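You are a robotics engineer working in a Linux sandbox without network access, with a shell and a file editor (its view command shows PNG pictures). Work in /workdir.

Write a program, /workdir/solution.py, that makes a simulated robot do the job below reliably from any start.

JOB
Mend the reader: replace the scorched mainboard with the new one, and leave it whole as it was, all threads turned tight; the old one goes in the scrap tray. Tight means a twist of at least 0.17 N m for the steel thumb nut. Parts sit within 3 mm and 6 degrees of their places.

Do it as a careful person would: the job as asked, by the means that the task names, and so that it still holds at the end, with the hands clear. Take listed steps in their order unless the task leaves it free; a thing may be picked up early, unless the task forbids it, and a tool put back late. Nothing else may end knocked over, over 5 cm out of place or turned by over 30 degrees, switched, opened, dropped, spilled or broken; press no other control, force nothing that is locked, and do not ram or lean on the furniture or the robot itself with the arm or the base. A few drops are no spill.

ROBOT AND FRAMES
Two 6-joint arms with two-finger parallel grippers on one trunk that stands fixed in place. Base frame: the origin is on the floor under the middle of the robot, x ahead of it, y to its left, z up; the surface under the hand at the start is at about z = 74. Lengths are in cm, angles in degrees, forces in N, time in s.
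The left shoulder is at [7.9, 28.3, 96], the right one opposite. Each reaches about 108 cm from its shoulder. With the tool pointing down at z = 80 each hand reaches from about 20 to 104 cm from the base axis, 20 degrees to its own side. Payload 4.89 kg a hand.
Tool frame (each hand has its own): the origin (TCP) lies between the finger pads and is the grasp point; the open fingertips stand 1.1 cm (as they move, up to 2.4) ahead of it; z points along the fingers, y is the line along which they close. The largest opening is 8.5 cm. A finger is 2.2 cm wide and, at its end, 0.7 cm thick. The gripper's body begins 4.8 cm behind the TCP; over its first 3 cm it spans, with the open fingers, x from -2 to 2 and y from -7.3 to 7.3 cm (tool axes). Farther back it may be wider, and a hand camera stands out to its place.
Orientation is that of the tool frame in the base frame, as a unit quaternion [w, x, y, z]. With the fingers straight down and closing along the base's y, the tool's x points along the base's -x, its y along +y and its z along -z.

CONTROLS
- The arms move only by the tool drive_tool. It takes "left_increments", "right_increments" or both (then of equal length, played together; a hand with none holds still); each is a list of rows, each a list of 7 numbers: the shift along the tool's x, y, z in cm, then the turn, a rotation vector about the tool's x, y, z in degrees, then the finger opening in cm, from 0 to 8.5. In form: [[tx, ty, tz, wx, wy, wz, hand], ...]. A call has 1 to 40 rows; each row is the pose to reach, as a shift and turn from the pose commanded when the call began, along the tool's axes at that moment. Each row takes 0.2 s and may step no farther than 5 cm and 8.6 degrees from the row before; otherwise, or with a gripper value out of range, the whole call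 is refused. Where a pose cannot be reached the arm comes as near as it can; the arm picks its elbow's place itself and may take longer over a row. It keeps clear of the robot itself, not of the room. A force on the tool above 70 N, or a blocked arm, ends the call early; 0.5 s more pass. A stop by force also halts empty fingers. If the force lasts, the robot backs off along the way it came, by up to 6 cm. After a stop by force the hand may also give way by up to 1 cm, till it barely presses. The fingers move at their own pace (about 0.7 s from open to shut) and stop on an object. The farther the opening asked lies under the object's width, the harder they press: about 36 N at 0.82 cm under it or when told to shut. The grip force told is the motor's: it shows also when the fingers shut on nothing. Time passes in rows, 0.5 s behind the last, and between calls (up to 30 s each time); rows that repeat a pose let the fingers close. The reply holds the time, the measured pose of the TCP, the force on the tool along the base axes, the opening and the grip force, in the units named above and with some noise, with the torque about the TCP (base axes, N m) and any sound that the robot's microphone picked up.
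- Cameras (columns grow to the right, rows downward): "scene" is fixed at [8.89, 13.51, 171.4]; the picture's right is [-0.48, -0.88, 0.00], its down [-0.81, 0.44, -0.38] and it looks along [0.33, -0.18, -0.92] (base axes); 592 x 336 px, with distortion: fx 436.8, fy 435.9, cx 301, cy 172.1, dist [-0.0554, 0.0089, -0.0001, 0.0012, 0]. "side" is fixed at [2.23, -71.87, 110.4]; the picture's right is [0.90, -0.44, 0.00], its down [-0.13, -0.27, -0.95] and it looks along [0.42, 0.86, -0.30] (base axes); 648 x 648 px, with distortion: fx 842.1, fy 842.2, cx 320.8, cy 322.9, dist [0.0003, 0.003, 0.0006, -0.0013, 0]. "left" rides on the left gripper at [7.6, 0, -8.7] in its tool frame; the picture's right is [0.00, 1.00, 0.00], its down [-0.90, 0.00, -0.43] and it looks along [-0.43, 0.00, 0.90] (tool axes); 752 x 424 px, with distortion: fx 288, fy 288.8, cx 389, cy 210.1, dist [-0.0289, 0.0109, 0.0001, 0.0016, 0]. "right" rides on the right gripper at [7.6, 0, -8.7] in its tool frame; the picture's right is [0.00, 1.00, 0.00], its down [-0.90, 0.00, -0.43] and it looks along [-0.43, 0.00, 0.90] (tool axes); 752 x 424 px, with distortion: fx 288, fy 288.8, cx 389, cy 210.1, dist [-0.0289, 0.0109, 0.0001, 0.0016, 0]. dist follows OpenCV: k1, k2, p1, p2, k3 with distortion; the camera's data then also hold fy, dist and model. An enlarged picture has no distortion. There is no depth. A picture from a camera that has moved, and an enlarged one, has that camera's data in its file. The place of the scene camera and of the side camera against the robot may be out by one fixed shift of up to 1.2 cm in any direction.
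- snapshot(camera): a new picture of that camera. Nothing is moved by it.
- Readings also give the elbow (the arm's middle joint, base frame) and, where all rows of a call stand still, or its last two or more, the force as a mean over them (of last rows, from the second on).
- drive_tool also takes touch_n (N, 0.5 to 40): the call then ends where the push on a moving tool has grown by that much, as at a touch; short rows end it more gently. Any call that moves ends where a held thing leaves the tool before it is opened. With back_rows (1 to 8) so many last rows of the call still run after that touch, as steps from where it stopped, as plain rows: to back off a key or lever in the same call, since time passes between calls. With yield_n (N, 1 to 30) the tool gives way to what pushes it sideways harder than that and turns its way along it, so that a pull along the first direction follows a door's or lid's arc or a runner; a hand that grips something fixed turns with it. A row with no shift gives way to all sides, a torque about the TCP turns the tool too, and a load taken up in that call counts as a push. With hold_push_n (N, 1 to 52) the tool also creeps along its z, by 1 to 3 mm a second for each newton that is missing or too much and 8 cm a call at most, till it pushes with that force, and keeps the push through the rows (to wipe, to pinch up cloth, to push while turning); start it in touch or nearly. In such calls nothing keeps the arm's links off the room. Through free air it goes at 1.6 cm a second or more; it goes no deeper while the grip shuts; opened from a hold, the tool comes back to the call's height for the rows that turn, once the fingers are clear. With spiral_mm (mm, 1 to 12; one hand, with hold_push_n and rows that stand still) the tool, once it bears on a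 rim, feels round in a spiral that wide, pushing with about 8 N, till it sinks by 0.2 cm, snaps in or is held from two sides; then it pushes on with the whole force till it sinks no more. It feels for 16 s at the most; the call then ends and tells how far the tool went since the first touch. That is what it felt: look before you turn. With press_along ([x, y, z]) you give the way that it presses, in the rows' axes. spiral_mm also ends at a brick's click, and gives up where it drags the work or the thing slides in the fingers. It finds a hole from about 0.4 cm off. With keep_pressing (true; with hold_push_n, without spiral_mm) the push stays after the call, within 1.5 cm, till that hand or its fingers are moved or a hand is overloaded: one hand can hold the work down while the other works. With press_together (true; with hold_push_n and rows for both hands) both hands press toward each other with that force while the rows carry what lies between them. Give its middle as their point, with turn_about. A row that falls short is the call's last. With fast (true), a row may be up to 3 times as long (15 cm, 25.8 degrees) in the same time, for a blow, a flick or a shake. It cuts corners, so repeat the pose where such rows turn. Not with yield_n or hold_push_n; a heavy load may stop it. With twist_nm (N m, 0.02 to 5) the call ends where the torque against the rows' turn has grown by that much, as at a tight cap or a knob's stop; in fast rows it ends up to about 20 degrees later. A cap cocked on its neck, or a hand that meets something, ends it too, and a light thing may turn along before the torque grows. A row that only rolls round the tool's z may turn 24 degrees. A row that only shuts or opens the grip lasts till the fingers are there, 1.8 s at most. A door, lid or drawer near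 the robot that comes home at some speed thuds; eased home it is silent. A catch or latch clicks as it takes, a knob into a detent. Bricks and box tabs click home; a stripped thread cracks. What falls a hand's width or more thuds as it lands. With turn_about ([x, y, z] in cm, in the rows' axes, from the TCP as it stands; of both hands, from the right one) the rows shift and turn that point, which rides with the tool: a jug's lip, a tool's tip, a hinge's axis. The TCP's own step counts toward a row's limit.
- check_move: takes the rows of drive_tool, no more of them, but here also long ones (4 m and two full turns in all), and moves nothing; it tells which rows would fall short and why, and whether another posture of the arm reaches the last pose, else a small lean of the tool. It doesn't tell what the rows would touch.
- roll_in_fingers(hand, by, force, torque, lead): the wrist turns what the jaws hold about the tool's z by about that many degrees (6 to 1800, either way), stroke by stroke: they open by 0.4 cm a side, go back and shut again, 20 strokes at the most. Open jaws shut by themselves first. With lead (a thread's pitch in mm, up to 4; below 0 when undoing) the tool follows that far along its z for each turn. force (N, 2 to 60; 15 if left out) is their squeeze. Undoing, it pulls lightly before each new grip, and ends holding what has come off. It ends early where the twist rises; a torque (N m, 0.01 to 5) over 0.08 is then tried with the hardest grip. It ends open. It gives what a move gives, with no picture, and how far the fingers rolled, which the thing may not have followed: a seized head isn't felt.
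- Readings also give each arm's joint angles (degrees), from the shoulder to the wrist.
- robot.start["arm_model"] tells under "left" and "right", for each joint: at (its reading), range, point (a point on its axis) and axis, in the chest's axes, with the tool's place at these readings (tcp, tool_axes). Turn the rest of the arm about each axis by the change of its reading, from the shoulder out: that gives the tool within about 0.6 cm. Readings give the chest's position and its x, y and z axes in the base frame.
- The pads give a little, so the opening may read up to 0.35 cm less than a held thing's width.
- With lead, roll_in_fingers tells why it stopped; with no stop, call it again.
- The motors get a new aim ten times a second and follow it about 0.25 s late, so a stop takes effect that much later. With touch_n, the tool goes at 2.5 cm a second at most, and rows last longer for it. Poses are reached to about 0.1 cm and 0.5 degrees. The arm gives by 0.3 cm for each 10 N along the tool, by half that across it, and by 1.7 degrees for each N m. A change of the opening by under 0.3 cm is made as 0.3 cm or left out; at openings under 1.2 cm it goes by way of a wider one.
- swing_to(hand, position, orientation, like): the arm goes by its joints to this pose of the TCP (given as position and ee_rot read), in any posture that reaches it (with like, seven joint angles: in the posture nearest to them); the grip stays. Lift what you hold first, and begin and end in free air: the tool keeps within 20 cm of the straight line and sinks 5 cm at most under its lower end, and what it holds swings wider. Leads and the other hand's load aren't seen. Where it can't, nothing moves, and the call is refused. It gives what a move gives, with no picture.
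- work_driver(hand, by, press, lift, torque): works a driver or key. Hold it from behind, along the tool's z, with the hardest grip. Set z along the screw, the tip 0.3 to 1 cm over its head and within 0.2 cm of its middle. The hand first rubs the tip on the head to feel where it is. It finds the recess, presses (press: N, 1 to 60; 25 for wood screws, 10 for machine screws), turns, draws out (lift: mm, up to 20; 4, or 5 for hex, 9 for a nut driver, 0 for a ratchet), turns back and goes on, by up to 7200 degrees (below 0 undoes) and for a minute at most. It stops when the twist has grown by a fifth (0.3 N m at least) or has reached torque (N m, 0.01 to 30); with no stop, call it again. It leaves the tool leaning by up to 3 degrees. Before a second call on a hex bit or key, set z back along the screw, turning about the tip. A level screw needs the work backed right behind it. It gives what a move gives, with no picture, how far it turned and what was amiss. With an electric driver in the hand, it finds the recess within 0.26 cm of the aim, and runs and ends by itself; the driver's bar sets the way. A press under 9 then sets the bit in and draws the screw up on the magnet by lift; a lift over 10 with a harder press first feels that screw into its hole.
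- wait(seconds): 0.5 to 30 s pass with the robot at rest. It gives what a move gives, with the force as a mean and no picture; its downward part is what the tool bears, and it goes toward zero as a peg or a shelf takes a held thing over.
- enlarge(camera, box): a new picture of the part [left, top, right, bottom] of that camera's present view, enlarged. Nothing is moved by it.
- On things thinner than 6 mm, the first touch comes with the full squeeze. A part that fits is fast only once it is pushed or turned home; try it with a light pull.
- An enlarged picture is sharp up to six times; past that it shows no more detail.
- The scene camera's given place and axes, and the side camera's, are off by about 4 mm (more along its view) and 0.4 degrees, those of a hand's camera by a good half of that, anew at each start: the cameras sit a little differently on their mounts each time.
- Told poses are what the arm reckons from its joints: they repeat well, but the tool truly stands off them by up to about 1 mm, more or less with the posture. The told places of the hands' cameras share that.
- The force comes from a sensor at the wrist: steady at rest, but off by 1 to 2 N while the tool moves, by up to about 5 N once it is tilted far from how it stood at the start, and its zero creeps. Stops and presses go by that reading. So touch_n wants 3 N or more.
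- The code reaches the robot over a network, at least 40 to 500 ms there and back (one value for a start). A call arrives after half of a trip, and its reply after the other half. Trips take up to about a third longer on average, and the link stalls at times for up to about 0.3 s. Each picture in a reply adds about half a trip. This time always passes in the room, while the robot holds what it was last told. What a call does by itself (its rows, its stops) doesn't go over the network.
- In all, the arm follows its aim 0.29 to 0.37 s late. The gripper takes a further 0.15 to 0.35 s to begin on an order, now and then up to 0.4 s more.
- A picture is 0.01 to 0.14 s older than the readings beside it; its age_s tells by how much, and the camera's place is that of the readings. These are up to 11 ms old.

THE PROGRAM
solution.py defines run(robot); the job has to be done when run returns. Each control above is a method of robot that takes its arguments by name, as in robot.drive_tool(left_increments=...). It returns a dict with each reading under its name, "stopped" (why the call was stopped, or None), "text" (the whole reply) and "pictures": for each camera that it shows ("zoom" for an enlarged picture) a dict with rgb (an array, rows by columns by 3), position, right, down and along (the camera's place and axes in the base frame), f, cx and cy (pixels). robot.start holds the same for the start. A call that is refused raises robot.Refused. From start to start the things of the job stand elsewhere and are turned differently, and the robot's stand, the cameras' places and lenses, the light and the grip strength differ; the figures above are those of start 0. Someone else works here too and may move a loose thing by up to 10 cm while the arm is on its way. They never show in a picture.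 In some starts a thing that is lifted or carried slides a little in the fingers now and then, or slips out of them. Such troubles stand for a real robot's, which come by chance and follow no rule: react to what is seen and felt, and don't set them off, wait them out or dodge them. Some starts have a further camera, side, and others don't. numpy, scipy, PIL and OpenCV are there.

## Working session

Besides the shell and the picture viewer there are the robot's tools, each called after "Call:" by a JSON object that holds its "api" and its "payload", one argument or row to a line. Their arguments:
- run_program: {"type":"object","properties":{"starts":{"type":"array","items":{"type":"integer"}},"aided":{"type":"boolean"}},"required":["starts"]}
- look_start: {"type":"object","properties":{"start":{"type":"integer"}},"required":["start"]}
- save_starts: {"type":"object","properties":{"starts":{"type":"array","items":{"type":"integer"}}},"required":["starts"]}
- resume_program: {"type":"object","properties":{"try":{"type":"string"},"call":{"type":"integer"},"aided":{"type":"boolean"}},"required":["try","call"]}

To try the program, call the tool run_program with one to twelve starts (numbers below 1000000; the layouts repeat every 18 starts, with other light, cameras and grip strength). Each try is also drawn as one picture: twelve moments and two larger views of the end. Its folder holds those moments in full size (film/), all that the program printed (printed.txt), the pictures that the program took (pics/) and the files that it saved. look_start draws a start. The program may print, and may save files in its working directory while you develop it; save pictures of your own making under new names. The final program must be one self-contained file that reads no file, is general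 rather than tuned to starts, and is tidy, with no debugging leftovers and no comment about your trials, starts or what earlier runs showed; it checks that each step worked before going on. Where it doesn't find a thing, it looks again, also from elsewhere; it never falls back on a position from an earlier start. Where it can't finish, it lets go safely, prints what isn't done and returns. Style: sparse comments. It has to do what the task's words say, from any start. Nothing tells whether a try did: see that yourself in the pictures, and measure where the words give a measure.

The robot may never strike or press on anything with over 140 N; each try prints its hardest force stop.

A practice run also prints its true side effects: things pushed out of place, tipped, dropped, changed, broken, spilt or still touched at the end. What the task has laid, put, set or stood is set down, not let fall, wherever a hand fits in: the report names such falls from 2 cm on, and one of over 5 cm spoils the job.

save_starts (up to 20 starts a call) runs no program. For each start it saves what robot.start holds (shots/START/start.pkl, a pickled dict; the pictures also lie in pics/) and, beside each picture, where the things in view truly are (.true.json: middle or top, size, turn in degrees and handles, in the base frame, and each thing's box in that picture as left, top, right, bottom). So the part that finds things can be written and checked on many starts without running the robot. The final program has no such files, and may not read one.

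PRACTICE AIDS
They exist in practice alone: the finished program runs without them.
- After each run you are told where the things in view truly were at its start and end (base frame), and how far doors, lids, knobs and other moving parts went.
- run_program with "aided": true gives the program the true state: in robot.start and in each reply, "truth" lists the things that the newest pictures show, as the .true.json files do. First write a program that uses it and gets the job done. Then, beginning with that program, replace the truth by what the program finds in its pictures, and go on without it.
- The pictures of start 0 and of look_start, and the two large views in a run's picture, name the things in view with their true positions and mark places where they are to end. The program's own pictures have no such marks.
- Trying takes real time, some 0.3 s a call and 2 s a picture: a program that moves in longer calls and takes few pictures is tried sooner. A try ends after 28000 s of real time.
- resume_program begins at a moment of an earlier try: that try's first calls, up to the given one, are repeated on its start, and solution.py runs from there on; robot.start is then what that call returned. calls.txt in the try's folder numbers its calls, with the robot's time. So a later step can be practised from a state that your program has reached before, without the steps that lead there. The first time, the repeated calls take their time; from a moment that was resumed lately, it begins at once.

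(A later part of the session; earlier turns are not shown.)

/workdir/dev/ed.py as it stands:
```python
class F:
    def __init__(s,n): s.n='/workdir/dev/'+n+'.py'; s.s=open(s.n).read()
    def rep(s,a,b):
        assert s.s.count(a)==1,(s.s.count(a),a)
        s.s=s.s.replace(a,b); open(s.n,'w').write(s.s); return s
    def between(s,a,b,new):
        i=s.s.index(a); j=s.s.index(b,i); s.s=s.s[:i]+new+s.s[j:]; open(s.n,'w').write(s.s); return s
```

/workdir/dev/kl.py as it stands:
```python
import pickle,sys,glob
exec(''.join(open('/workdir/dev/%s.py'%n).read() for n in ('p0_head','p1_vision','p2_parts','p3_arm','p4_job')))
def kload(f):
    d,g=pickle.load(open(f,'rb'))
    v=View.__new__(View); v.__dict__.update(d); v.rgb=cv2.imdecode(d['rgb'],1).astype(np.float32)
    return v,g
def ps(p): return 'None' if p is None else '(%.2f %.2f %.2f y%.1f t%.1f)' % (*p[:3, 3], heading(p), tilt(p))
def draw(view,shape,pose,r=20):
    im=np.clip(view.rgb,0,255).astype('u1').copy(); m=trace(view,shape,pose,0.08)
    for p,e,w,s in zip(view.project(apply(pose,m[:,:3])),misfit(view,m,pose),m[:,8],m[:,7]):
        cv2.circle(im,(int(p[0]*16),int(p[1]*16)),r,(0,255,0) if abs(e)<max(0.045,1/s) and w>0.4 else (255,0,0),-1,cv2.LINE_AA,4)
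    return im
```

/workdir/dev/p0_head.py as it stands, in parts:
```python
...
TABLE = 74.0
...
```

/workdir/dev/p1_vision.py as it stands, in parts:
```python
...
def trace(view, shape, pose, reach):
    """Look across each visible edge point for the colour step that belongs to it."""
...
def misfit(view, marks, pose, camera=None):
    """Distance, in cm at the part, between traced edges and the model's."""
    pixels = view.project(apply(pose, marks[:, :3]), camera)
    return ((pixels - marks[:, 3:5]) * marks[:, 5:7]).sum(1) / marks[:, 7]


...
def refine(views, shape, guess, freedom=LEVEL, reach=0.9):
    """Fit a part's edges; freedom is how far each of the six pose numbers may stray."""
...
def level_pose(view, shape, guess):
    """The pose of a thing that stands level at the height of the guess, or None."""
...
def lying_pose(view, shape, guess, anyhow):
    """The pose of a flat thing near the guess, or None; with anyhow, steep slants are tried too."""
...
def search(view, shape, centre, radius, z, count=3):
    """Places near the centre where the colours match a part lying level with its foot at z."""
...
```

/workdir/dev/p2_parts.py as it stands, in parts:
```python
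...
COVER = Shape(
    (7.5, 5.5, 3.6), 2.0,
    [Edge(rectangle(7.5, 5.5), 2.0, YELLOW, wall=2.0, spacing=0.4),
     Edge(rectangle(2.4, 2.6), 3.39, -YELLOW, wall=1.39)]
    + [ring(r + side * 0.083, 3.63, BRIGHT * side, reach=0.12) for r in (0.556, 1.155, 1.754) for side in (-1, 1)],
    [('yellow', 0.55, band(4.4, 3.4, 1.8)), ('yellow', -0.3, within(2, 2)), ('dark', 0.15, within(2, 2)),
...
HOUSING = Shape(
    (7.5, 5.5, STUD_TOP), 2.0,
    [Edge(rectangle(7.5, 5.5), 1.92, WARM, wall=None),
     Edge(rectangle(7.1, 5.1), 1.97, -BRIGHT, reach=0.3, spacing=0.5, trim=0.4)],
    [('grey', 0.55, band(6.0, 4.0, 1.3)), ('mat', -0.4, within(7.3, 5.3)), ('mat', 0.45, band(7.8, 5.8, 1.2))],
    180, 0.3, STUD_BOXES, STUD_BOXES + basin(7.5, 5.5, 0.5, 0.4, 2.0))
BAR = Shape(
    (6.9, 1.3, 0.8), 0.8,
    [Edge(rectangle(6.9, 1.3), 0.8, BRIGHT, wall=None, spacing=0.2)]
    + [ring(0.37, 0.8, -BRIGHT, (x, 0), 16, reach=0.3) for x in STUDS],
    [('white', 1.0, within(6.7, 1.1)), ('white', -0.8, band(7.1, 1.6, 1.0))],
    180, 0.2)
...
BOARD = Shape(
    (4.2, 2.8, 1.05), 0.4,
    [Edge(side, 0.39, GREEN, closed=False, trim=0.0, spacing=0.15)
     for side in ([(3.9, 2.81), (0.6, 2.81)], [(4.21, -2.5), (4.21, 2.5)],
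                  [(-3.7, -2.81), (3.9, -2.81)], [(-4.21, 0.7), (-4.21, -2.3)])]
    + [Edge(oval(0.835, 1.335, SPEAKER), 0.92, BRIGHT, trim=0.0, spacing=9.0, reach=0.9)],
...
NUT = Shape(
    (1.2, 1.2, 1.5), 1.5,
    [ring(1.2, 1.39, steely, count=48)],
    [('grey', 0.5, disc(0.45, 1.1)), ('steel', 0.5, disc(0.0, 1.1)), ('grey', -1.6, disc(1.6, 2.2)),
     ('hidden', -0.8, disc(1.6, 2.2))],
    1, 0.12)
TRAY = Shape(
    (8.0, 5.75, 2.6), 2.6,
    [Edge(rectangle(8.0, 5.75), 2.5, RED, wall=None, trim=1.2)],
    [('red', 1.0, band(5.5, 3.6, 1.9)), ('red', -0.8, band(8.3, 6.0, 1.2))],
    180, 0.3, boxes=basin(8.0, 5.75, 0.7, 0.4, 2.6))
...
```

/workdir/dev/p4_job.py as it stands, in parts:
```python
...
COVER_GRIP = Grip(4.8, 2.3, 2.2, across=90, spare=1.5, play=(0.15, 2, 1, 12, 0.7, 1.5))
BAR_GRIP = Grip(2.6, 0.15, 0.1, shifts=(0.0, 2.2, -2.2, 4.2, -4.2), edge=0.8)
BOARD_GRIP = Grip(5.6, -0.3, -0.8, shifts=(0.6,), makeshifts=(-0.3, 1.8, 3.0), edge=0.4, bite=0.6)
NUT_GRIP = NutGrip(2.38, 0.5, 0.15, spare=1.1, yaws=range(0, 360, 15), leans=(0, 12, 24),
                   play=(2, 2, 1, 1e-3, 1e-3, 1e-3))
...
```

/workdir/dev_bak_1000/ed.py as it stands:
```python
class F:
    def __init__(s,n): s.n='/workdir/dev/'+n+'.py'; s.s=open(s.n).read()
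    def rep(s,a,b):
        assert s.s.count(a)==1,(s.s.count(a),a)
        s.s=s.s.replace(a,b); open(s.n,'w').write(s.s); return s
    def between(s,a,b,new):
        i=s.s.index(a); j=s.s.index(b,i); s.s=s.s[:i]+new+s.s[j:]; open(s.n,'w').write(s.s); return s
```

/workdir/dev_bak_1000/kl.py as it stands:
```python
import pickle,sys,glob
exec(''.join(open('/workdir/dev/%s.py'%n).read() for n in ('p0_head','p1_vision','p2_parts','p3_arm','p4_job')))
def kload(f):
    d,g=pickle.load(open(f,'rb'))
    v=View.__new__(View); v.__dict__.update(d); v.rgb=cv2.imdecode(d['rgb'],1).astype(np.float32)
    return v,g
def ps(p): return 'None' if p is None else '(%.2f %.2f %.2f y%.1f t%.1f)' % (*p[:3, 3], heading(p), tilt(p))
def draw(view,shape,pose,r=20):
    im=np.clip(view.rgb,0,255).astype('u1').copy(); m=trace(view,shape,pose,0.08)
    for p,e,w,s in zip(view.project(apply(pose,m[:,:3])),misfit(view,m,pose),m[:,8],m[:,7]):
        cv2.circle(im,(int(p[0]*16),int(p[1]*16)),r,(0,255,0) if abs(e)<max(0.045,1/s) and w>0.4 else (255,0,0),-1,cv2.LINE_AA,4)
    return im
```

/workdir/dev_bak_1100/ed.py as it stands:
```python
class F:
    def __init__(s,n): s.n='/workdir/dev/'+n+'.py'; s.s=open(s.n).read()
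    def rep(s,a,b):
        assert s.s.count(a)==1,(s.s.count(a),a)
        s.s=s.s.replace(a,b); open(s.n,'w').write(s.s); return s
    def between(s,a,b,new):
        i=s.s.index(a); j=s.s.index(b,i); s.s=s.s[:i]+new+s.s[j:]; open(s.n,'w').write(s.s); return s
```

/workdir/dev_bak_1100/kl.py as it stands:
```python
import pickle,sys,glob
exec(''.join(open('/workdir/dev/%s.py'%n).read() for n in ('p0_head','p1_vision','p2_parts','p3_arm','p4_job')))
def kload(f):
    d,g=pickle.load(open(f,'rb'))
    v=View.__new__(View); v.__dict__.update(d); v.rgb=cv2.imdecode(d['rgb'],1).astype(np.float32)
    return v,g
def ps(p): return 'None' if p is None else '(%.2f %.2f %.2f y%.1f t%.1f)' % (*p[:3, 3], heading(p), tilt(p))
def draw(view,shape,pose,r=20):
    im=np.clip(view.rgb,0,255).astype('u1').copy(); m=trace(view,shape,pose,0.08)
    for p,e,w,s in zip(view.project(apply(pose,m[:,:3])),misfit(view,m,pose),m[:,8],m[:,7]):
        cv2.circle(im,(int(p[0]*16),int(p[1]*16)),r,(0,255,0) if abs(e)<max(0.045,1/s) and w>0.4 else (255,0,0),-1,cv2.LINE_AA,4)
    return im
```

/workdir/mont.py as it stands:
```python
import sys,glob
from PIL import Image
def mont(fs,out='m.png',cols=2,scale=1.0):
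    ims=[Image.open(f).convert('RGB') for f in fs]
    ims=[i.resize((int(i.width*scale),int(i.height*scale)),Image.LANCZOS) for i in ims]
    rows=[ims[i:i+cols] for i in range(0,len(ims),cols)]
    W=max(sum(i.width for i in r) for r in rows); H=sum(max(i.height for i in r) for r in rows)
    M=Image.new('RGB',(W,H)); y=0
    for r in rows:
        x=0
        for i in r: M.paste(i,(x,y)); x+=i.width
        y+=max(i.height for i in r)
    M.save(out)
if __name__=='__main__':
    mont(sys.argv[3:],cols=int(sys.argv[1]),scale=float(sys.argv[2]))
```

```bash
cd /workdir/runs/029_start1042 && awk '/===== 6/{p=1} p' log.txt | grep -v "refine\|choose" | cut -c1-175 | sed -n 1,125p
```

```text
[ 215  536.3] ===== 6 fit the new board
[ 215  536.3] fit new board
[ 215  536.3]    -> right  [ 51.36 -10.15  77.11] w45 t0 width 5.60 cost 0.0 crowd 0.0 sink 0.00 stretch 44.1 room 5.9
[ 215  536.3] find right new board 
[ 216  540.3]     r 15  [53.35 -5.69 83.76] w41 t0.2 gap 6.8 0.1 F [0.7, 0.5, -0.3] T [-0.1, 0.13, -0.02]  
[ 216  540.3] measure right new board  
[ 217  540.3]    -> new board (51.40 -9.68 75.40 y-112.2 t0.0) from (51.60 -9.60 75.40 y-114.0 t0.0) 
[ 217  540.3] pick right new board 
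[ 217  540.3] pick right new board 
[ 217  540.3] reach_round right new board 
[ 217  540.3]    -> right  [ 51.18 -10.23  77.11] w47 t0 width 5.60 cost 0.0 crowd 0.0 sink 0.00 stretch 43.9 room 6.0
[ 218  542.8]     r 4  [ 51.2  -10.23  82.53] w47 t0.1 gap 6.8 0.1 F [1.1, 1.0, -0.1] T [-0.15, 0.17, 0.01]  
[ 219  545.4]     r 8 {'touch_n': 5} [ 51.19 -10.21  79.59] w47 t0.1 gap 6.8 0.0 F [-0.1, 0.6, 0.3] T [-0.12, 0.0, 0.02]  
[ 219  545.4] measure right new board 
[ 220  545.4]    -> new board (51.39 -9.68 75.40 y-112.2 t0.0) from (51.40 -9.68 75.40 y-112.2 t0.0) 
[ 221  547.3]     r 2  [ 51.19 -10.22  79.72] w47 t0.1 gap 6.8 0.1 F [0.5, 0.3, 0.1] T [-0.06, 0.09, 0.01]  
[ 222  548.7]     r 2  [ 51.09 -10.24  79.66] w47 t0.5 gap 6.8 0.0 F [0.1, 0.7, -0.3] T [-0.12, 0.03, -0.01]  
[ 223  552.1]     r 12 {'touch_n': 5} [ 51.19 -10.23  77.06] w47 t0.3 gap 6.8 0.0 F [-0.2, 0.5, 0.5] T [-0.09, -0.02, 0.03]  
[ 224  554.9]     r 1  [ 51.19 -10.24  77.06] w47 t0.3 gap 5.6 25.8 F [0.0, 0.7, 0.3] T [-0.12, 0.02, 0.0]  
[ 225  558.9]     r 15 {'touch_n': 7} [ 51.15 -10.23  82.56] w47 t0.3 gap 5.6 25.9 F [0.0, 0.5, -0.9] T [-0.08, 0.03, 0.0]  
[ 225  558.9] find right housing 
[ 226  562.0]     r 11  [49.66 13.15 82.54] w56 t0.3 gap 5.6 25.6 F [-0.2, 0.2, -0.5] T [-0.07, -0.02, -0.01]  
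[ 226  562.0] measure right housing  
[ 227  562.0]    -> housing (49.83 11.19 74.00 y96.6 t0.0) from (49.84 11.16 74.00 y96.7 t0.0) 
[ 227  562.0] gauge right
[ 228  562.0]    -> hold change [-0.03  0.01  0.21] [-0.1  0.5 -0.3]
[ 228  562.0] insert right 
[ 228  562.0]    -> tool [49.92 10.59 77.06]
[ 229  564.6]     r 3  [49.94 10.6  82.61] w58 t0.8 gap 5.6 25.7 F [-0.4, 1.3, -0.8] T [-0.22, -0.05, -0.02]  
[ 230  566.0]     r 2  [49.96 10.6  82.44] w58 t0.8 gap 5.6 25.4 F [0.3, 1.6, 0.1] T [-0.26, 0.06, 0.01]  
[ 231  567.4]     r 2  [49.95 10.6  82.55] w58 t0.8 gap 5.6 25.6 F [0.5, 0.8, -0.4] T [-0.15, 0.09, -0.01]  
[ 231  567.4] DROP new board 6 of 40
[ 232  570.5]     r 11 {'touch_n': 5} [49.94 10.61 81.44] w58 t0.5 gap 6.0 0.0 F [0.1, 0.6, 0.4] T [-0.12, 0.0, 0.01]  
[ 232  570.5] TROUBLE in insert the new board slipped from the fingers
[ 232  570.5] PRINT Trying again: the new board slipped from the fingers.
[ 232  570.5] withdraw
[ 233  571.7]     l 1  [ 39.99  39.96 101.99] w-20 t0.1 gap 3.76 0.1 F [-0.1, 0.0, 0.0] T [0.01, -0.03, 0.0]  
[ 234  573.3]     r 1  [49.94 10.62 81.45] w58 t0.5 gap 6.8 0.1 F [-0.2, 0.3, 0.5] T [-0.09, -0.04, 0.02]  
[ 235  575.3]     r 5  [49.88 10.6  88.15] w58 t0.5 gap 6.8 0.0 F [0.8, 0.2, -0.6] T [-0.06, 0.12, 0.0]  
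[ 235  575.3]    -> right  [49.92 10.62 76.11] w58 t0 width 5.60 cost 0.0 crowd 0.8 sink 0.38 stretch 57.4 room 4.3
[ 235  575.3] find right new board 
[ 236  577.4]     r 5  [49.28 16.11 88.13] w55 t0.3 gap 6.8 0.0 F [0.4, 0.0, -0.1] T [-0.03, 0.04, 0.01]  
[ 236  577.4] measure right new board  
[ 237  577.4]    -> new board (49.78 11.17 75.68 y-83.1 t0.0) from (49.85 11.22 74.40 y-83.2 t0.0) anyhow
[ 238  583.9] ===== 7 fit the clamp bar
[ 238  583.9] fit clamp bar
[ 238  583.9]    -> left  [58.   34.   76.55] w-90 t0 width 2.60 cost 0.0 crowd 0.0 sink 0.00 stretch 41.2 room 5.5
[ 239  589.2]     r 21  [ 41.68 -26.94 101.97] w-3 t0.4 gap 6.8 0.0 F [0.6, 0.4, -0.2] T [-0.09, 0.12, 0.0]  
[ 239  589.2] find left clamp bar 
[ 240  594.0]     l 19  [58.26 31.27 82.83] w-87 t0.1 gap 3.76 0.1 F [-0.5, -0.1, 0.3] T [-0.01, -0.07, 0.0]  
[ 240  594.0] measure left clamp bar  
[ 241  594.0]    -> clamp bar (57.98 33.78 74.00 y96.2 t0.0) from (58.00 34.00 74.00 y96.0 t0.0) 
[ 241  594.0] pick left clamp bar 
[ 241  594.0] pick left clamp bar 
[ 241  594.0] reach_round left clamp bar 
[ 241  594.0]    -> left  [57.98 33.78 76.55] w-90 t0 width 2.60 cost 0.0 crowd 0.0 sink 0.00 stretch 41.2 room 5.7
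[ 242  596.3]     l 3  [58.04 33.73 82.48] w-90 t0.1 gap 3.76 0.1 F [-0.3, -0.2, 0.6] T [0.02, -0.06, 0.0]  
[ 243  599.5]     l 11 {'touch_n': 5} [58.06 33.8  78.37] w-90 t0.4 gap 3.76 0.0 F [-0.2, -0.1, 0.1] T [0.02, -0.03, 0.01]  
[ 243  599.5] measure left clamp bar 
[ 244  599.5]    -> clamp bar (57.97 33.77 74.00 y96.2 t0.0) from (57.98 33.78 74.00 y96.2 t0.0) 
[ 245  601.5]     l 2  [57.95 33.83 78.37] w-89 t0.5 gap 3.76 0.1 F [-0.3, 0.1, 0.3] T [-0.01, -0.07, -0.01]  
[ 246  602.8]     l 2  [57.95 33.7  78.38] w-89 t0.1 gap 3.76 0.1 F [-0.6, 0.0, 0.4] T [-0.01, -0.1, -0.01]  
[ 247  605.6]     l 9 {'touch_n': 5} [58.   33.8  76.53] w-90 t0.1 gap 3.76 0.2 F [-0.2, 0.0, 0.4] T [0.0, -0.04, -0.01]  
[ 248  607.8]     l 1  [58.   33.79 76.55] w-90 t0.2 gap 2.6 43.2 F [-0.3, -0.1, 0.3] T [-0.01, -0.05, 0.0]  
[ 248  607.8] DROP clamp bar 14 of 17
[ 249  612.6]     l 19 {'touch_n': 7} [57.93 33.78 82.21] w-90 t0.2 gap 2.96 0.1 F [-0.2, 0.0, -0.4] T [0.0, -0.04, -0.02]  
[ 249  612.6] TROUBLE in pick the clamp bar slipped from the fingers
[ 249  612.6] TROUBLE in pick the clamp bar slipped from the fingers
[ 249  612.6] PRINT Trying again: the clamp bar slipped from the fingers.
[ 249  612.6] withdraw
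[ 250  614.2]     l 1  [57.93 33.78 82.21] w-90 t0.2 gap 3.76 0.1 F [0.1, -0.2, -0.2] T [0.02, 0.0, -0.01]  
[ 251  616.1]     l 5  [57.9  33.77 88.19] w-90 t0.2 gap 3.76 0.1 F [-0.5, -0.4, 0.0] T [0.05, -0.08, -0.02]  
[ 252  617.3]     r 1  [ 41.68 -26.93 101.97] w-3 t0.4 gap 6.8 0.0 F [0.8, 0.4, -0.1] T [-0.08, 0.14, 0.0]  
[ 252  617.3]    -> left  [57.9  33.76 76.55] w-90 t0 width 2.60 cost 0.0 crowd 0.0 sink 0.00 stretch 41.1 room 5.7
[ 252  617.3] find left clamp bar 
[ 253  619.4]     l 4  [58.26 30.38 88.08] w-86 t0.3 gap 3.76 0.1 F [-0.5, 0.1, 0.3] T [-0.02, -0.06, -0.01]  
[ 253  619.4] measure left clamp bar  
[ 254  619.4]       search 4 74.0 (57.14 32.64 74.00 y90.0 t0.0) 0.61
[ 254  619.4]    -> clamp bar (57.82 33.68 74.00 y93.1 t0.0) from (57.90 33.76 74.00 y96.2 t0.0) anyhow
[ 254  619.4] pick left clamp bar 
[ 254  619.4] pick left clamp bar 
[ 254  619.4]    -> left  [57.82 33.68 76.55] w-93 t0 width 2.60 cost 0.0 crowd 0.0 sink 0.00 stretch 41.0 room 5.8
[ 254  619.4] reach_round left clamp bar 
[ 254  619.4]    -> left  [57.82 33.68 76.55] w-93 t0 width 2.60 cost 0.0 crowd 0.0 sink 0.00 stretch 41.0 room 5.8
[ 255  626.7]     l 6  [57.86 33.63 88.15] w-92 t0.2 gap 3.76 0.3 F [-0.3, -0.2, 0.3] T [0.05, -0.06, -0.01]  
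[ 256  632.3]     l 23 {'touch_n': 5} [57.77 33.73 78.37] w-93 t0.1 gap 3.76 0.1 F [-0.4, -0.4, 0.1] T [0.06, -0.06, 0.0]  
[ 256  632.3] measure left clamp bar 
[ 257  632.3]    -> clamp bar (57.83 33.70 74.00 y93.1 t0.0) from (57.82 33.68 74.00 y93.1 t0.0) 
[ 258  634.2]     l 2  [57.84 33.72 78.39] w-93 t0.2 gap 3.76 0.0 F [0.0, 0.3, 0.2] T [-0.04, 0.01, 0.0]  
[ 259  635.6]     l 2  [57.87 33.72 78.28] w-92 t0.3 gap 3.76 0.1 F [-0.1, 0.1, 0.1] T [-0.01, -0.02, 0.02]  
[ 260  638.2]     l 8 {'touch_n': 5} [57.82 33.68 76.57] w-92 t0.1 gap 3.76 0.0 F [0.0, 0.0, 0.1] T [-0.01, -0.01, 0.01]  
[ 261  640.4]     l 1  [57.81 33.68 76.58] w-93 t0.1 gap 2.6 43.3 F [0.1, 0.0, 0.3] T [0.0, 0.0, 0.02]  
[ 262  644.8]     l 17 {'touch_n': 7} [57.8  33.7  82.65] w-93 t0.1 gap 2.6 43.5 F [-0.3, 0.2, -0.5] T [-0.02, -0.05, -0.01]  
[ 262  644.8] find left housing 
[ 263  648.6]     l 14  [50.15  9.17 82.64] w-61 t0.2 gap 2.6 43.3 F [-0.2, 0.1, -0.5] T [-0.02, -0.03, 0.01]  
[ 263  648.6] measure left housing  
[ 264  648.6]    -> housing (49.89 11.13 74.00 y96.7 t0.0) from (49.83 11.19 74.00 y96.6 t0.0) 
[ 264  648.6] gauge left
[ 265  648.6]    -> hold change [ 0.13  0.03 -0.06] [-0.   0.1 -0.3]
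[ 265  648.6] insert left 
[ 265  648.6]    -> tool [49.92 10.97 79.34]
[ 266  651.5]     l 5  [49.96 10.96 82.76] w-62 t0.2 gap 2.6 42.7 F [-0.3, 0.0, -0.6] T [0.0, -0.04, -0.01]  
[ 267  653.0]     l 2  [49.9  10.96 82.77] w-63 t0.6 gap 2.6 43.2 F [0.0, -0.3, -0.6] T [0.06, -0.01, -0.01]  
[ 268  654.6]     l 2  [49.9  10.99 82.75] w-63 t0.6 gap 2.6 43.9 F [-0.3, 0.1, -0.3] T [-0.01, -0.06, -0.02]  
[ 269  657.1]     l 29 {'touch_n': 5} [49.91 10.99 81.96] w-63 t0.5 gap 2.6 43.0 F [-0.4, 0.2, 1.7] T [-0.07, -0.02, -0.02] stopped in row 9 (left hand): the force on the tool
[ 269  657.1] wiggle left 
[ 271  664.1]     l 1  [49.96 10.97 81.79] w-63 t0.6 gap 2.6 42.8 F [-0.2, 0.5, 3.7] T [-0.25, -0.03, -0.01]  
[ 271  664.1]     l 24 {'hold_push_n': 8} [49.96 10.97 81.79] w-63 t0.6 gap 2.6 42.8 F [-0.2, 0.5, 3.7] T [-0.25, -0.03, -0.01]  
[ 271  664.1] wiggle left 
[ 273  671.3]     l 1  [49.97 10.98 81.59] w-63 t0.5 gap 2.6 43.2 F [-0.1, 0.0, 2.8] T [-0.13, -0.05, 0.0]  
[ 273  671.3]     l 24 {'hold_push_n': 8} [49.97 10.98 81.59] w-63 t0.5 gap 2.6 43.2 F [-0.1, 0.0, 2.8] T [-0.13, -0.05, 0.0]  
[ 273  671.3] wiggle left 
[ 275  678.3]     l 1  [49.93 10.99 81.27] w-63 t0.5 gap 2.6 43.6 F [0.5, -0.3, 1.5] T [-0.1, -0.06, 0.04]  
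[ 275  678.3]     l 24 {'hold_push_n': 8} [49.93 10.99 81.27] w-63 t0.5 gap 2.6 43.6 F [0.5, -0.3, 1.5] T [-0.1, -0.06, 0.04]  
[ 275  678.3] TROUBLE in insert the clamp bar did not go down into its place
[ 275  678.3] PRINT Trying again: the clamp bar did not go down into its place.
[ 275  678.3] withdraw
[ 276  679.8]     l 3  [49.93 11.03 82.73] w-62 t0.3 gap 2.6 43.3 F [-0.2, -0.2, -0.5] T [0.02, -0.04, -0.01]  
[ 277  681.0]     r 1  [ 41.68 -26.93 101.97] w-3 t0.4 gap 6.8 0.1 F [0.9, 0.1, -0.2] T [-0.05, 0.15, 0.01]  
[ 277  681.0] lay_aside left
[ 277  681.0] reserve_spot clamp bar
[ 277  681.0]    -> (58.00 34.00 74.00 y97.0 t0.0)
[ 277  681.0] set_down left 
[ 278  685.2]     l 13  [58.11 33.83 82.74] w-89 t0.2 gap 2.6 43.2 F [-0.2, -0.5, -0.1] T [0.08, -0.05, 0.0]  
[ 279  688.7]     l 12 {'touch_n': 5} [58.02 33.81 79.19] w-89 t0.2 gap 2.6 42.8 F [0.1, 0.0, -0.2] T [0.01, 0.0, 0.02]  
```

```bash
cd /workdir/runs/029_start1042 && grep "hold change\|-> housing\|-> tool\|-> mount\|=====\|-> clamp bar" log.txt | cut -c1-150 | awk '/===== 4/{p=1} p' | head -70; echo; cd ../029_start1043; awk '/===== 7/{p=1} p' log.txt | grep "DROP\|hold change\|-> housing\|-> tool\|-> mount\|=====\|-> clamp bar\|stopped in" | cut -c1-150 | head -50
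```

```text
[ 135  360.8] ===== 4 take off the clamp bar
[ 137  366.0]    -> housing (49.91 11.12 74.00 y96.7 t0.0) from (49.93 11.19 74.00 y96.7 t0.0) 
[ 138  366.0]    -> clamp bar (49.92 11.14 76.70 y96.7 t0.0) from (49.91 11.12 76.70 y96.7 t0.0) 
[ 141  370.7]    -> clamp bar (49.94 11.20 76.70 y96.7 t0.0) from (49.92 11.14 76.70 y96.7 t0.0) 
[ 151  391.2]    -> clamp bar (56.41 27.51 74.00 y94.0 t0.0) from (57.43 29.15 74.00 y96.0 t0.0) anyhow
[ 154  403.9]    -> clamp bar (56.41 27.54 74.00 y94.0 t0.0) from (56.41 27.51 74.00 y94.0 t0.0) 
[ 161  419.2]    -> hold change [ 0.19 -0.01 -0.06] [0.  0.4 0.1]
[ 168  434.6] ===== 5 put the scorched board in the scrap tray
[ 171  445.1]    -> housing (50.10 11.05 74.00 y96.6 t0.0) from (49.91 11.12 74.00 y96.7 t0.0) 
[ 179  462.5]    -> mount [ 0.149  0.232 -0.115  0.094  0.26   0.085] (49.84 11.16 74.00 y96.7 t0.0)
[ 205  515.6]    -> hold change [-0.09  0.04 -0.09] [-0.1 -3.4  0. ]
[ 215  536.3] ===== 6 fit the new board
[ 227  562.0]    -> housing (49.83 11.19 74.00 y96.6 t0.0) from (49.84 11.16 74.00 y96.7 t0.0) 
[ 228  562.0]    -> hold change [-0.03  0.01  0.21] [-0.1  0.5 -0.3]
[ 228  562.0]    -> tool [49.92 10.59 77.06]
[ 238  583.9] ===== 7 fit the clamp bar
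[ 241  594.0]    -> clamp bar (57.98 33.78 74.00 y96.2 t0.0) from (58.00 34.00 74.00 y96.0 t0.0) 
[ 244  599.5]    -> clamp bar (57.97 33.77 74.00 y96.2 t0.0) from (57.98 33.78 74.00 y96.2 t0.0) 
[ 254  619.4]    -> clamp bar (57.82 33.68 74.00 y93.1 t0.0) from (57.90 33.76 74.00 y96.2 t0.0) anyhow
[ 257  632.3]    -> clamp bar (57.83 33.70 74.00 y93.1 t0.0) from (57.82 33.68 74.00 y93.1 t0.0) 
[ 264  648.6]    -> housing (49.89 11.13 74.00 y96.7 t0.0) from (49.83 11.19 74.00 y96.6 t0.0) 
[ 265  648.6]    -> hold change [ 0.13  0.03 -0.06] [-0.   0.1 -0.3]
[ 265  648.6]    -> tool [49.92 10.97 79.34]
[ 284  700.0]    -> clamp bar (57.99 33.78 74.00 y97.0 t0.0) from (58.00 34.00 74.00 y97.0 t0.0) anyhow
[ 287  712.2]    -> clamp bar (57.99 33.81 74.00 y97.0 t0.0) from (57.99 33.78 74.00 y97.0 t0.0) 
[ 294  728.6]    -> housing (49.91 11.11 74.00 y96.7 t0.0) from (49.89 11.13 74.00 y96.7 t0.0) 
[ 295  728.6]    -> hold change [ 0.12  0.05 -0.06] [-0.  -0.  -0.1]
[ 295  728.6]    -> tool [49.94 10.98 79.32]
[ 309  762.5]    -> housing (49.91 11.11 74.00 y96.7 t0.0) from (49.91 11.11 74.00 y96.7 t0.0) 
[ 310  762.5]    -> hold change [0.12 0.   0.05] [0.  7.  0.1]
[ 310  762.5]    -> tool [49.99 10.55 79.22]
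[ 322  793.8]    -> housing (49.90 11.10 74.00 y96.8 t0.0) from (49.91 11.11 74.00 y96.7 t0.0) 
[ 323  793.8]    -> hold change [0.22 0.01 0.05] [-0.   6.8 -0.1]
[ 323  793.8]    -> tool [50.05 10.05 79.06]
[ 342  845.3]    -> clamp bar (33.96 30.00 74.00 y96.9 t0.0) from (34.00 30.00 74.00 y96.8 t0.0) anyhow
[ 345  856.3]    -> clamp bar (34.03 29.33 74.00 y96.8 t0.0) from (33.96 30.00 74.00 y96.9 t0.0) 
[ 352  873.2]    -> housing (49.52 10.87 74.00 y101.6 t0.0) from (49.90 11.10 74.00 y96.8 t0.0) 
[ 353  873.2]    -> hold change [ 0.2   0.01 -0.05] [-0.   0.  -0.2]
[ 353  873.2]    -> tool [49.57 10.66 79.3 ]
[ 367  907.2]    -> housing (49.55 10.87 74.00 y101.7 t0.0) from (49.52 10.87 74.00 y101.6 t0.0) 
[ 368  907.2]    -> hold change [-0.01  0.   -0.01] [-0.   0.3 -0.1]
[ 368  907.2]    -> tool [49.6  10.66 79.31]
[ 382  941.1]    -> housing (49.56 10.85 74.00 y101.7 t0.0) from (49.55 10.87 74.00 y101.7 t0.0) 
[ 383  941.1]    -> hold change [-0.05 -0.    0.01] [ 0.   0.1 -0. ]
[ 383  941.1]    -> tool [49.6  10.69 79.3 ]
[ 400  990.5]    -> clamp bar (58.01 33.84 74.00 y101.7 t0.0) from (58.00 34.00 74.00 y101.6 t0.0) anyhow
[ 403 1001.1]    -> clamp bar (58.00 33.87 74.00 y101.7 t0.0) from (58.01 33.84 74.00 y101.7 t0.0) 
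[ 410 1017.5]    -> housing (49.54 10.85 74.00 y101.7 t0.0) from (49.56 10.85 74.00 y101.7 t0.0) 
[ 411 1017.5]    -> hold change [ 0.22  0.13 -0.34] [ 0. -3. -0.]
[ 411 1017.5]    -> tool [49.56 10.81 79.58]
[ 423 1048.3]    -> housing (49.55 10.84 74.00 y101.8 t0.0) from (49.54 10.85 74.00 y101.7 t0.0) 
[ 424 1048.3]    -> hold change [-0.05 -0.    0.01] [0.  0.1 0. ]
[ 424 1048.3]    -> tool [49.56 10.84 79.56]

[ 245  565.2] ===== 7 fit the clamp bar
[ 248  575.4]    -> clamp bar (56.03 17.32 74.00 y94.1 t0.0) from (56.00 17.30 74.00 y94.1 t0.0) 
[ 251  580.3]    -> clamp bar (56.07 17.32 74.00 y94.1 t0.0) from (56.03 17.32 74.00 y94.1 t0.0) 
[ 258  593.9]    -> housing (70.90 18.08 74.00 y87.4 t0.0) from (70.88 18.07 74.00 y87.3 t0.0) 
[ 259  593.9]    -> hold change [-0.1  -0.01 -0.07] [-0.  -0.1 -0.5]
[ 259  593.9]    -> tool [70.89 18.18 79.27]
[ 260  596.0] DROP clamp bar 11 of 29
[ 261  598.5]     l 16 {'touch_n': 5} [70.94 18.11 81.87] w-84 t0.5 gap 2.59 34.5 F [-0.2, -0.1, 1.1] T [-0.08, -0.05, 0.01] stopped in row 9 (left ha
[ 271  621.7]    -> housing (70.80 18.19 74.00 y87.6 t0.0) from (70.90 18.08 74.00 y87.4 t0.0) 
[ 272  621.7]    -> hold change [-0.07  0.    0.13] [-0.   8.6  0.1]
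[ 272  621.7]    -> tool [70.77 17.99 79.14]
[ 276  628.5]     l 30 {'touch_n': 5} [70.72 18.05 81.85] w-80 t8.3 gap 2.59 35.6 F [-0.3, -0.4, 0.4] T [0.04, -0.04, 0.04] stopped in row 8 (left han
[ 287  660.7]     l 40 {'touch_n': 4} [55.97 18.79 77.05] w-78 t8.8 gap 2.59 35.5 F [-0.2, -0.5, 0.9] T [0.15, -0.04, 0.02] stopped in row 21 (left ha
[ 291  665.8]    -> clamp bar (56.02 19.02 74.00 y87.3 t0.0) from (56.00 19.00 74.00 y87.6 t0.0) anyhow
[ 294  677.8]    -> clamp bar (56.06 19.06 74.00 y87.3 t0.0) from (56.02 19.02 74.00 y87.3 t0.0) 
[ 301  691.8]    -> housing (70.79 18.27 74.00 y87.8 t0.0) from (70.80 18.19 74.00 y87.6 t0.0) 
[ 302  691.8]    -> hold change [-0.06 -0.03 -0.08] [ 0.  -0.3 -0.2]
[ 302  691.8]    -> tool [70.78 18.4  79.33]
[ 306  698.5]     l 29 {'touch_n': 5} [70.8  18.44 81.93] w-84 t0.3 gap 2.59 35.1 F [-0.2, -0.3, 0.5] T [0.03, -0.02, 0.04] stopped in row 9 (left han
[ 316  721.7]    -> housing (70.71 18.35 74.00 y87.9 t0.0) from (70.79 18.27 74.00 y87.8 t0.0) 
[ 317  721.7]    -> hold change [-0.07 -0.    0.15] [0.  9.6 0.1]
[ 317  721.7]    -> tool [70.68 18.14 79.17]
[ 319  726.6]     l 29 {'touch_n': 5} [70.72 18.14 81.77] w-80 t9.1 gap 2.59 35.0 F [-0.2, -0.5, 0.9] T [0.0, -0.02, 0.02] stopped in row 10 (left han
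[ 329  750.0]    -> housing (70.70 18.37 74.00 y88.0 t0.0) from (70.71 18.35 74.00 y87.9 t0.0) 
[ 330  750.0]    -> hold change [0.11 0.01 0.11] [-0.  12.  -0.4]
[ 330  750.0]    -> tool [70.67 17.57 78.95]
[ 334  757.5]     l 31 {'touch_n': 5} [70.67 17.62 81.36] w-75 t21.3 gap 2.59 35.1 F [-0.4, -0.5, 0.0] T [0.07, -0.04, -0.01] stopped in row 11 (left 
[ 345  789.6]     l 40 {'touch_n': 4} [57.99 15.23 77.41] w-69 t21.5 gap 2.59 34.6 F [-0.2, -0.8, 0.3] T [0.12, -0.08, -0.02] stopped in row 19 (left 
[ 349  795.9]    -> clamp bar (58.05 15.76 74.00 y88.6 t0.0) from (58.00 16.00 74.00 y88.1 t0.0) anyhow
[ 352  806.1]    -> clamp bar (58.10 15.75 74.00 y88.6 t0.0) from (58.05 15.76 74.00 y88.6 t0.0) 
[ 359  819.7]    -> housing (70.66 18.51 74.00 y88.3 t0.0) from (70.70 18.37 74.00 y88.0 t0.0) 
[ 360  819.7]    -> hold change [-0.01  0.05 -0.09] [ 0.  -0.2 -0. ]
[ 360  819.7]    -> tool [70.65 18.55 79.41]
[ 364  826.5]     l 29 {'touch_n': 5} [70.64 18.53 81.94] w-83 t1.1 gap 2.59 35.5 F [0.2, 0.3, 0.0] T [-0.06, -0.01, 0.01] stopped in row 9 (left hand
[ 374  849.6]    -> housing (70.62 18.56 74.00 y88.6 t0.0) from (70.66 18.51 74.00 y88.3 t0.0) 
[ 375  849.6]    -> hold change [-0.16  0.    0.18] [-0.  11.8 -0. ]
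[ 375  849.6]    -> tool [70.6  18.24 79.21]
[ 379  856.9]     l 29 {'touch_n': 5} [70.61 18.21 81.79] w-79 t11.3 gap 2.59 34.9 F [0.1, -0.3, -0.7] T [0.05, 0.01, 0.0] stopped in row 10 (left han
[ 389  880.3]    -> housing (70.55 18.68 74.00 y88.8 t0.0) from (70.62 18.56 74.00 y88.6 t0.0) 
[ 390  880.3]    -> hold change [-0.12  0.    0.16] [-0.  11.4 -0.1]
[ 390  880.3]    -> tool [70.53 18.02 78.96]
[ 392  885.7]     l 32 {'touch_n': 5} [70.52 18.02 81.64] w-74 t23.3 gap 2.59 34.9 F [-0.5, -0.3, 1.1] T [0.17, -0.06, 0.0] stopped in row 12 (left ha
[ 403  918.5]     l 40 {'touch_n': 4} [56.02 21.36 77.16] w-73 t23.0 gap 2.59 34.8 F [-0.1, -1.0, 1.0] T [0.18, -0.01, 0.03] stopped in row 21 (left h
[ 407  924.6]    -> clamp bar (56.04 22.09 74.00 y89.0 t0.0) from (56.00 22.00 74.00 y88.8 t0.0) anyhow
[ 410  935.9]    -> clamp bar (56.10 22.11 74.00 y88.9 t0.0) from (56.04 22.09 74.00 y89.0 t0.0) 
[ 417  949.7]    -> housing (70.46 18.90 74.00 y89.0 t0.0) from (70.55 18.68 74.00 y88.8 t0.0) 
[ 418  949.7]    -> hold change [-0.12 -0.02 -0.05] [-0.  -0.3 -0.5]
[ 418  949.7]    -> tool [70.46 18.99 79.28]
[ 422  956.3]     l 29 {'touch_n': 5} [70.46 18.94 81.91] w-83 t0.8 gap 2.59 35.7 F [0.4, -0.5, -0.4] T [-0.01, 0.02, 0.01] stopped in row 8 (left han
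[ 432  979.4]    -> housing (70.40 19.00 74.00 y89.1 t0.0) from (70.46 18.90 74.00 y89.0 t0.0) 
```

```bash
cd /workdir && ls runs/029_start1042/v026[45]* runs/029_start1043/v*held* | head -20; python mont.py 2 0.75 runs/029_start1042/v0264_housing.jpg runs/029_start1042/v0265_held.jpg
```

```text
runs/029_start1042/v0264_housing.jpg
runs/029_start1042/v0265_held.jpg
runs/029_start1043/v0045_held.jpg
runs/029_start1043/v0084_held.jpg
runs/029_start1043/v0151_held.jpg
runs/029_start1043/v0169_held.jpg
runs/029_start1043/v0214_held.jpg
runs/029_start1043/v0237_held.jpg
runs/029_start1043/v0259_held.jpg
runs/029_start1043/v0272_held.jpg
runs/029_start1043/v0302_held.jpg
runs/029_start1043/v0317_held.jpg
runs/029_start1043/v0330_held.jpg
runs/029_start1043/v0360_held.jpg
runs/029_start1043/v0375_held.jpg
runs/029_start1043/v0390_held.jpg
runs/029_start1043/v0418_held.jpg
runs/029_start1043/v0433_held.jpg
```

View /workdir/m.png

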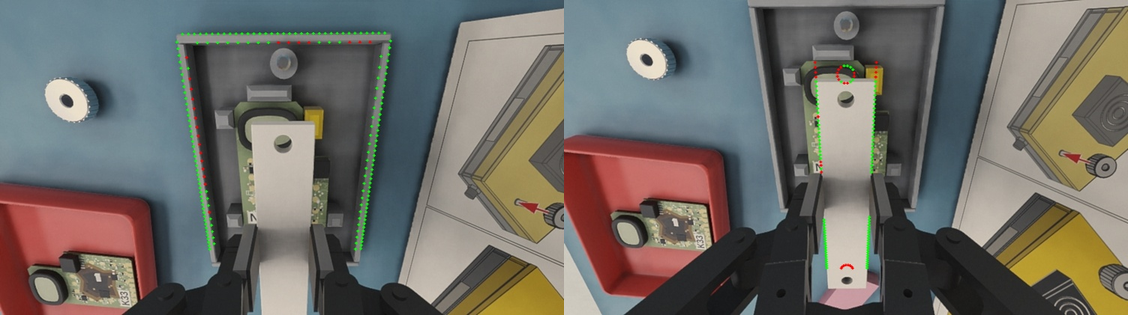

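```bash
cd /workdir && ls runs/029_start1042/v0{151,154,161,241,244,254,257}* runs/029_start1043/v0{248,251,259}*; awk '/===== 4/{p=1} /===== 5/{p=0} p' runs/029_start1043/log.txt | grep "DROP\|hold change\|-> clamp bar\|refine" | cut -c1-150; python mont.py 3 0.5 runs/029_start1042/v0{151,154,161}* runs/029_start1043/v0{248,251,259}*
```

```text
runs/029_start1042/v0151_barA.jpg
runs/029_start1042/v0154_bar.jpg
runs/029_start1042/v0161_held.jpg
runs/029_start1042/v0241_bar.jpg
runs/029_start1042/v0244_bar.jpg
runs/029_start1042/v0254_barA.jpg
runs/029_start1042/v0257_bar.jpg
runs/029_start1043/v0248_bar.jpg
runs/029_start1043/v0251_bar.jpg
runs/029_start1043/v0259_held.jpg
[ 160  410.6]       refine level 0.3 (70.87 18.10 74.00 y87.4 t0.0) 0.89
[ 161  410.6]       refine level 0.3 (70.89 18.11 76.70 y87.5 t0.0) 0.98
[ 161  410.6]       refine loose 0.3 (70.89 18.11 76.71 y87.5 t0.5) 0.98
[ 161  410.6]    -> clamp bar (70.89 18.11 76.70 y87.5 t0.0) from (70.87 18.10 76.70 y87.4 t0.0) 
[ 164  414.1]       refine level 0.3 (70.92 18.15 76.70 y87.4 t0.0) 0.94
[ 164  414.1]       refine loose 0.3 (70.92 18.13 76.68 y87.4 t0.4) 0.94
[ 164  414.1]    -> clamp bar (70.92 18.15 76.70 y87.4 t0.0) from (70.89 18.11 76.70 y87.5 t0.0) 
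[ 169  424.3]       refine held 0.3 (56.08 16.28 80.04 y90.0 t0.2) 0.99
[ 169  424.3]    -> hold change [-0.12  0.06 -0.08] [-0.  -0.1 -0. ]
[ 170  424.3] DROP clamp bar 1 of 6
[ 176  432.6]       refine level 0.3 (56.00 17.30 74.00 y94.1 t0.0) 0.70
[ 176  432.6]       refine loose 0.3 (55.99 17.34 74.11 y94.1 t0.8) 0.69
[ 176  432.6]       refine loose 0.9 (56.08 16.19 74.07 y94.1 t1.0) 1.00
[ 176  432.6]       refine loose 1.5 (56.08 16.19 74.07 y94.1 t1.0) 1.00
[ 176  432.6]       refine loose 0.9 (56.08 16.19 74.06 y94.1 t1.0) 1.00
[ 176  432.6]       refine loose 1.5 (56.08 16.19 74.06 y94.1 t1.0) 1.00
[ 176  432.6]       refine loose 0.9 (56.00 17.34 74.14 y94.1 t0.3) 0.69
[ 176  432.6]       refine loose 1.5 (56.04 17.35 74.51 y93.7 t4.3) 0.57
[ 176  432.6]       refine loose 0.9 (56.05 16.19 73.96 y94.1 t3.2) 1.00
[ 176  432.6]       refine loose 1.5 (56.05 16.19 73.96 y94.1 t3.2) 1.00
[ 176  432.6]       refine loose 0.9 (56.05 16.19 73.93 y94.1 t3.1) 1.00
[ 176  432.6]       refine loose 1.5 (56.05 16.19 73.93 y94.1 t3.1) 1.00
[ 176  432.6]       refine loose 0.9 (55.86 16.51 74.61 y94.8 t26.9) 0.73
[ 176  432.6]       refine loose 1.5 (55.99 16.23 74.43 y94.2 t7.7) 0.83
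[ 176  432.6]       refine loose 0.9 (56.16 17.35 74.09 y94.0 t19.8) 0.56
[ 176  432.6]       refine loose 1.5 (56.12 16.19 73.97 y94.0 t4.2) 1.00
[ 176  432.6]       refine loose 0.9 (56.09 16.19 73.92 y94.1 t1.8) 1.00
[ 176  432.6]       refine loose 1.5 (56.09 16.19 73.92 y94.1 t1.8) 1.00
[ 176  432.6]       refine loose 0.9 (56.40 17.57 77.42 y92.3 t28.7) 0.62
[ 176  432.6]       refine loose 1.5 (56.19 16.22 74.52 y93.6 t9.1) 0.90
[ 176  432.6]       refine loose 0.9 (55.83 16.32 75.40 y94.5 t27.8) 0.76
[ 176  432.6]       refine loose 1.5 (55.83 16.32 75.40 y94.5 t27.9) 0.76
[ 176  432.6]       refine loose 0.9 (55.72 16.08 78.87 y93.4 t34.3) 0.57
[ 176  432.6]       refine loose 1.5 (55.72 16.08 78.87 y93.4 t34.3) 0.57
[ 176  432.6]       refine loose 0.9 (55.78 16.80 76.13 y95.0 t42.8) 0.72
[ 176  432.6]       refine loose 1.5 (55.62 17.41 78.94 y94.8 t37.0) 0.64
[ 176  432.6]       refine loose 0.9 (56.23 16.20 74.31 y93.8 t14.4) 0.85
[ 176  432.6]       refine loose 1.5 (56.23 16.20 74.33 y93.8 t14.8) 0.84
[ 176  432.6]       refine loose 0.9 (56.42 16.91 77.02 y97.1 t44.9) 0.64
[ 176  432.6]       refine loose 1.5 (56.40 16.75 76.60 y96.6 t42.5) 0.56
[ 176  432.6]       refine loose 0.9 (56.31 17.53 76.68 y92.4 t45.4) 0.61
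[ 176  432.6]       refine loose 1.5 (56.30 17.52 76.59 y92.5 t45.2) 0.61
[ 176  432.6]    -> clamp bar (56.00 17.30 74.00 y94.1 t0.0) from (55.99 16.91 74.00 y90.2 t0.0) anyhow
```

View /workdir/m.png

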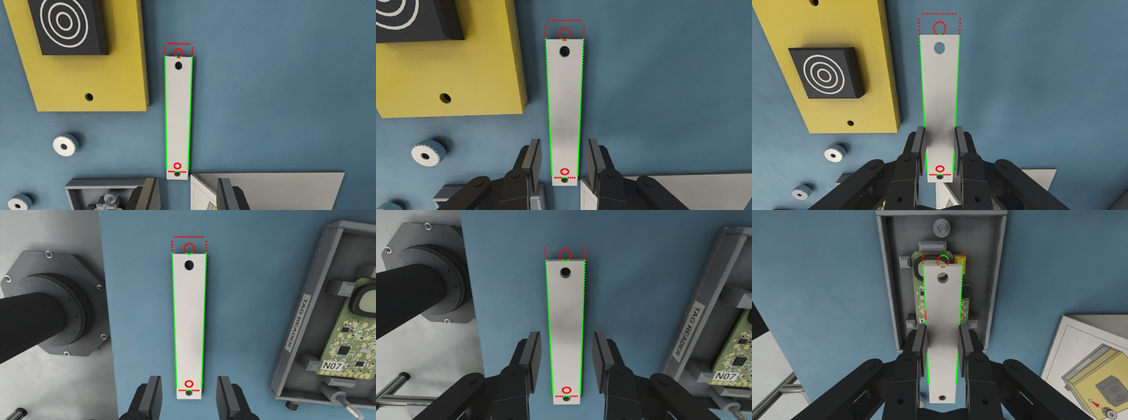

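```bash
cd /workdir/dev && python - <<'E'
from ed import F
f=F('p1_vision')
f.rep("""        found.append(np.column_stack([local, pixels + normal * np.nan_to_num(offset)[:, None], normal, scale, weight]))
    return np.vstack(found) if found else np.zeros((0, 9))""","""        traced = pixels + normal * np.nan_to_num(offset)[:, None]
        found.append(np.column_stack([local, traced, normal, scale, weight, abs(tangents[:, 0]) > 0.7]))
    return np.vstack(found) if found else np.zeros((0, 10))""")
E
ls /workdir/runs/0{21,24,25,28,29}*/k*.pkl | sed 's/.*_//' | sort | uniq -c
cat > t_dir.py <<'E'
from kl import *
import glob,sys,os
SH={'bar':BAR,'board':BOARD,'cover':COVER,'housing':HOUSING,'nut':NUT,'tray':TRAY}
GR={'bar':BAR_GRIP,'board':BOARD_GRIP,'cover':COVER_GRIP,'nut':NUT_GRIP}
def groups(view,shape,pose):
    m=trace(view,shape,pose,0.08)
    if len(m)<12: return 0,0,0,0,0
    ok=(abs(misfit(view,m,pose))<np.maximum(0.045,1/m[:,7]))&(m[:,8]>0.4); a=m[:,9]>0
    return ok.mean(),ok[a].mean() if a.any() else 1,a.sum(),ok[~a].mean() if (~a).any() else 1,(~a).sum()
fs=sorted(glob.glob('/workdir/runs/02[1589]*/k*.pkl'))[int(sys.argv[1])::2]
out=[]
for f in fs:
    tag=f.split('_')[-1][:-4]; held=tag.startswith('held'); any_=tag.endswith('A'); n=tag.replace('held','').rstrip('A')
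    if n=='nut' and any_: continue
    v,g=kload(f); s=SH[n]; p=None
    if held:
        for r in (0.3,0.9,1.5):
            q,sh=refine([v],s,g,GR[n].play,r)
            if sh>0.6: p=q; break
    elif n in('nut','housing','tray'):
        if n=='tray': g=search(v,TRAY,g[:3,3],3,TABLE,1)[0][0]
        p=level_pose(v,s,g)
    else: p=lying_pose(v,s,g,any_)
    out.append((f,tag,p,groups(v,s,p) if p is not None else None))
pickle.dump(out,open('/tmp/dir%s.pkl'%sys.argv[1],'wb'))
E
(timeout 560 python t_dir.py 0 & timeout 560 python t_dir.py 1; wait); ls -la /tmp/dir*.pkl
```

```text
    322 bar.pkl
    122 barA.pkl
    340 board.pkl
    148 boardA.pkl
    698 cover.pkl
     89 coverA.pkl
    127 heldbar.pkl
    121 heldboard.pkl
    110 heldcover.pkl
    226 heldnut.pkl
    916 housing.pkl
    816 nut.pkl
    429 nutA.pkl
     76 tray.pkl
-rw-r--r-- 1 agent agent 473098 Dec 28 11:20 /tmp/dir0.pkl
-rw-r--r-- 1 agent agent 473293 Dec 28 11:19 /tmp/dir1.pkl
```

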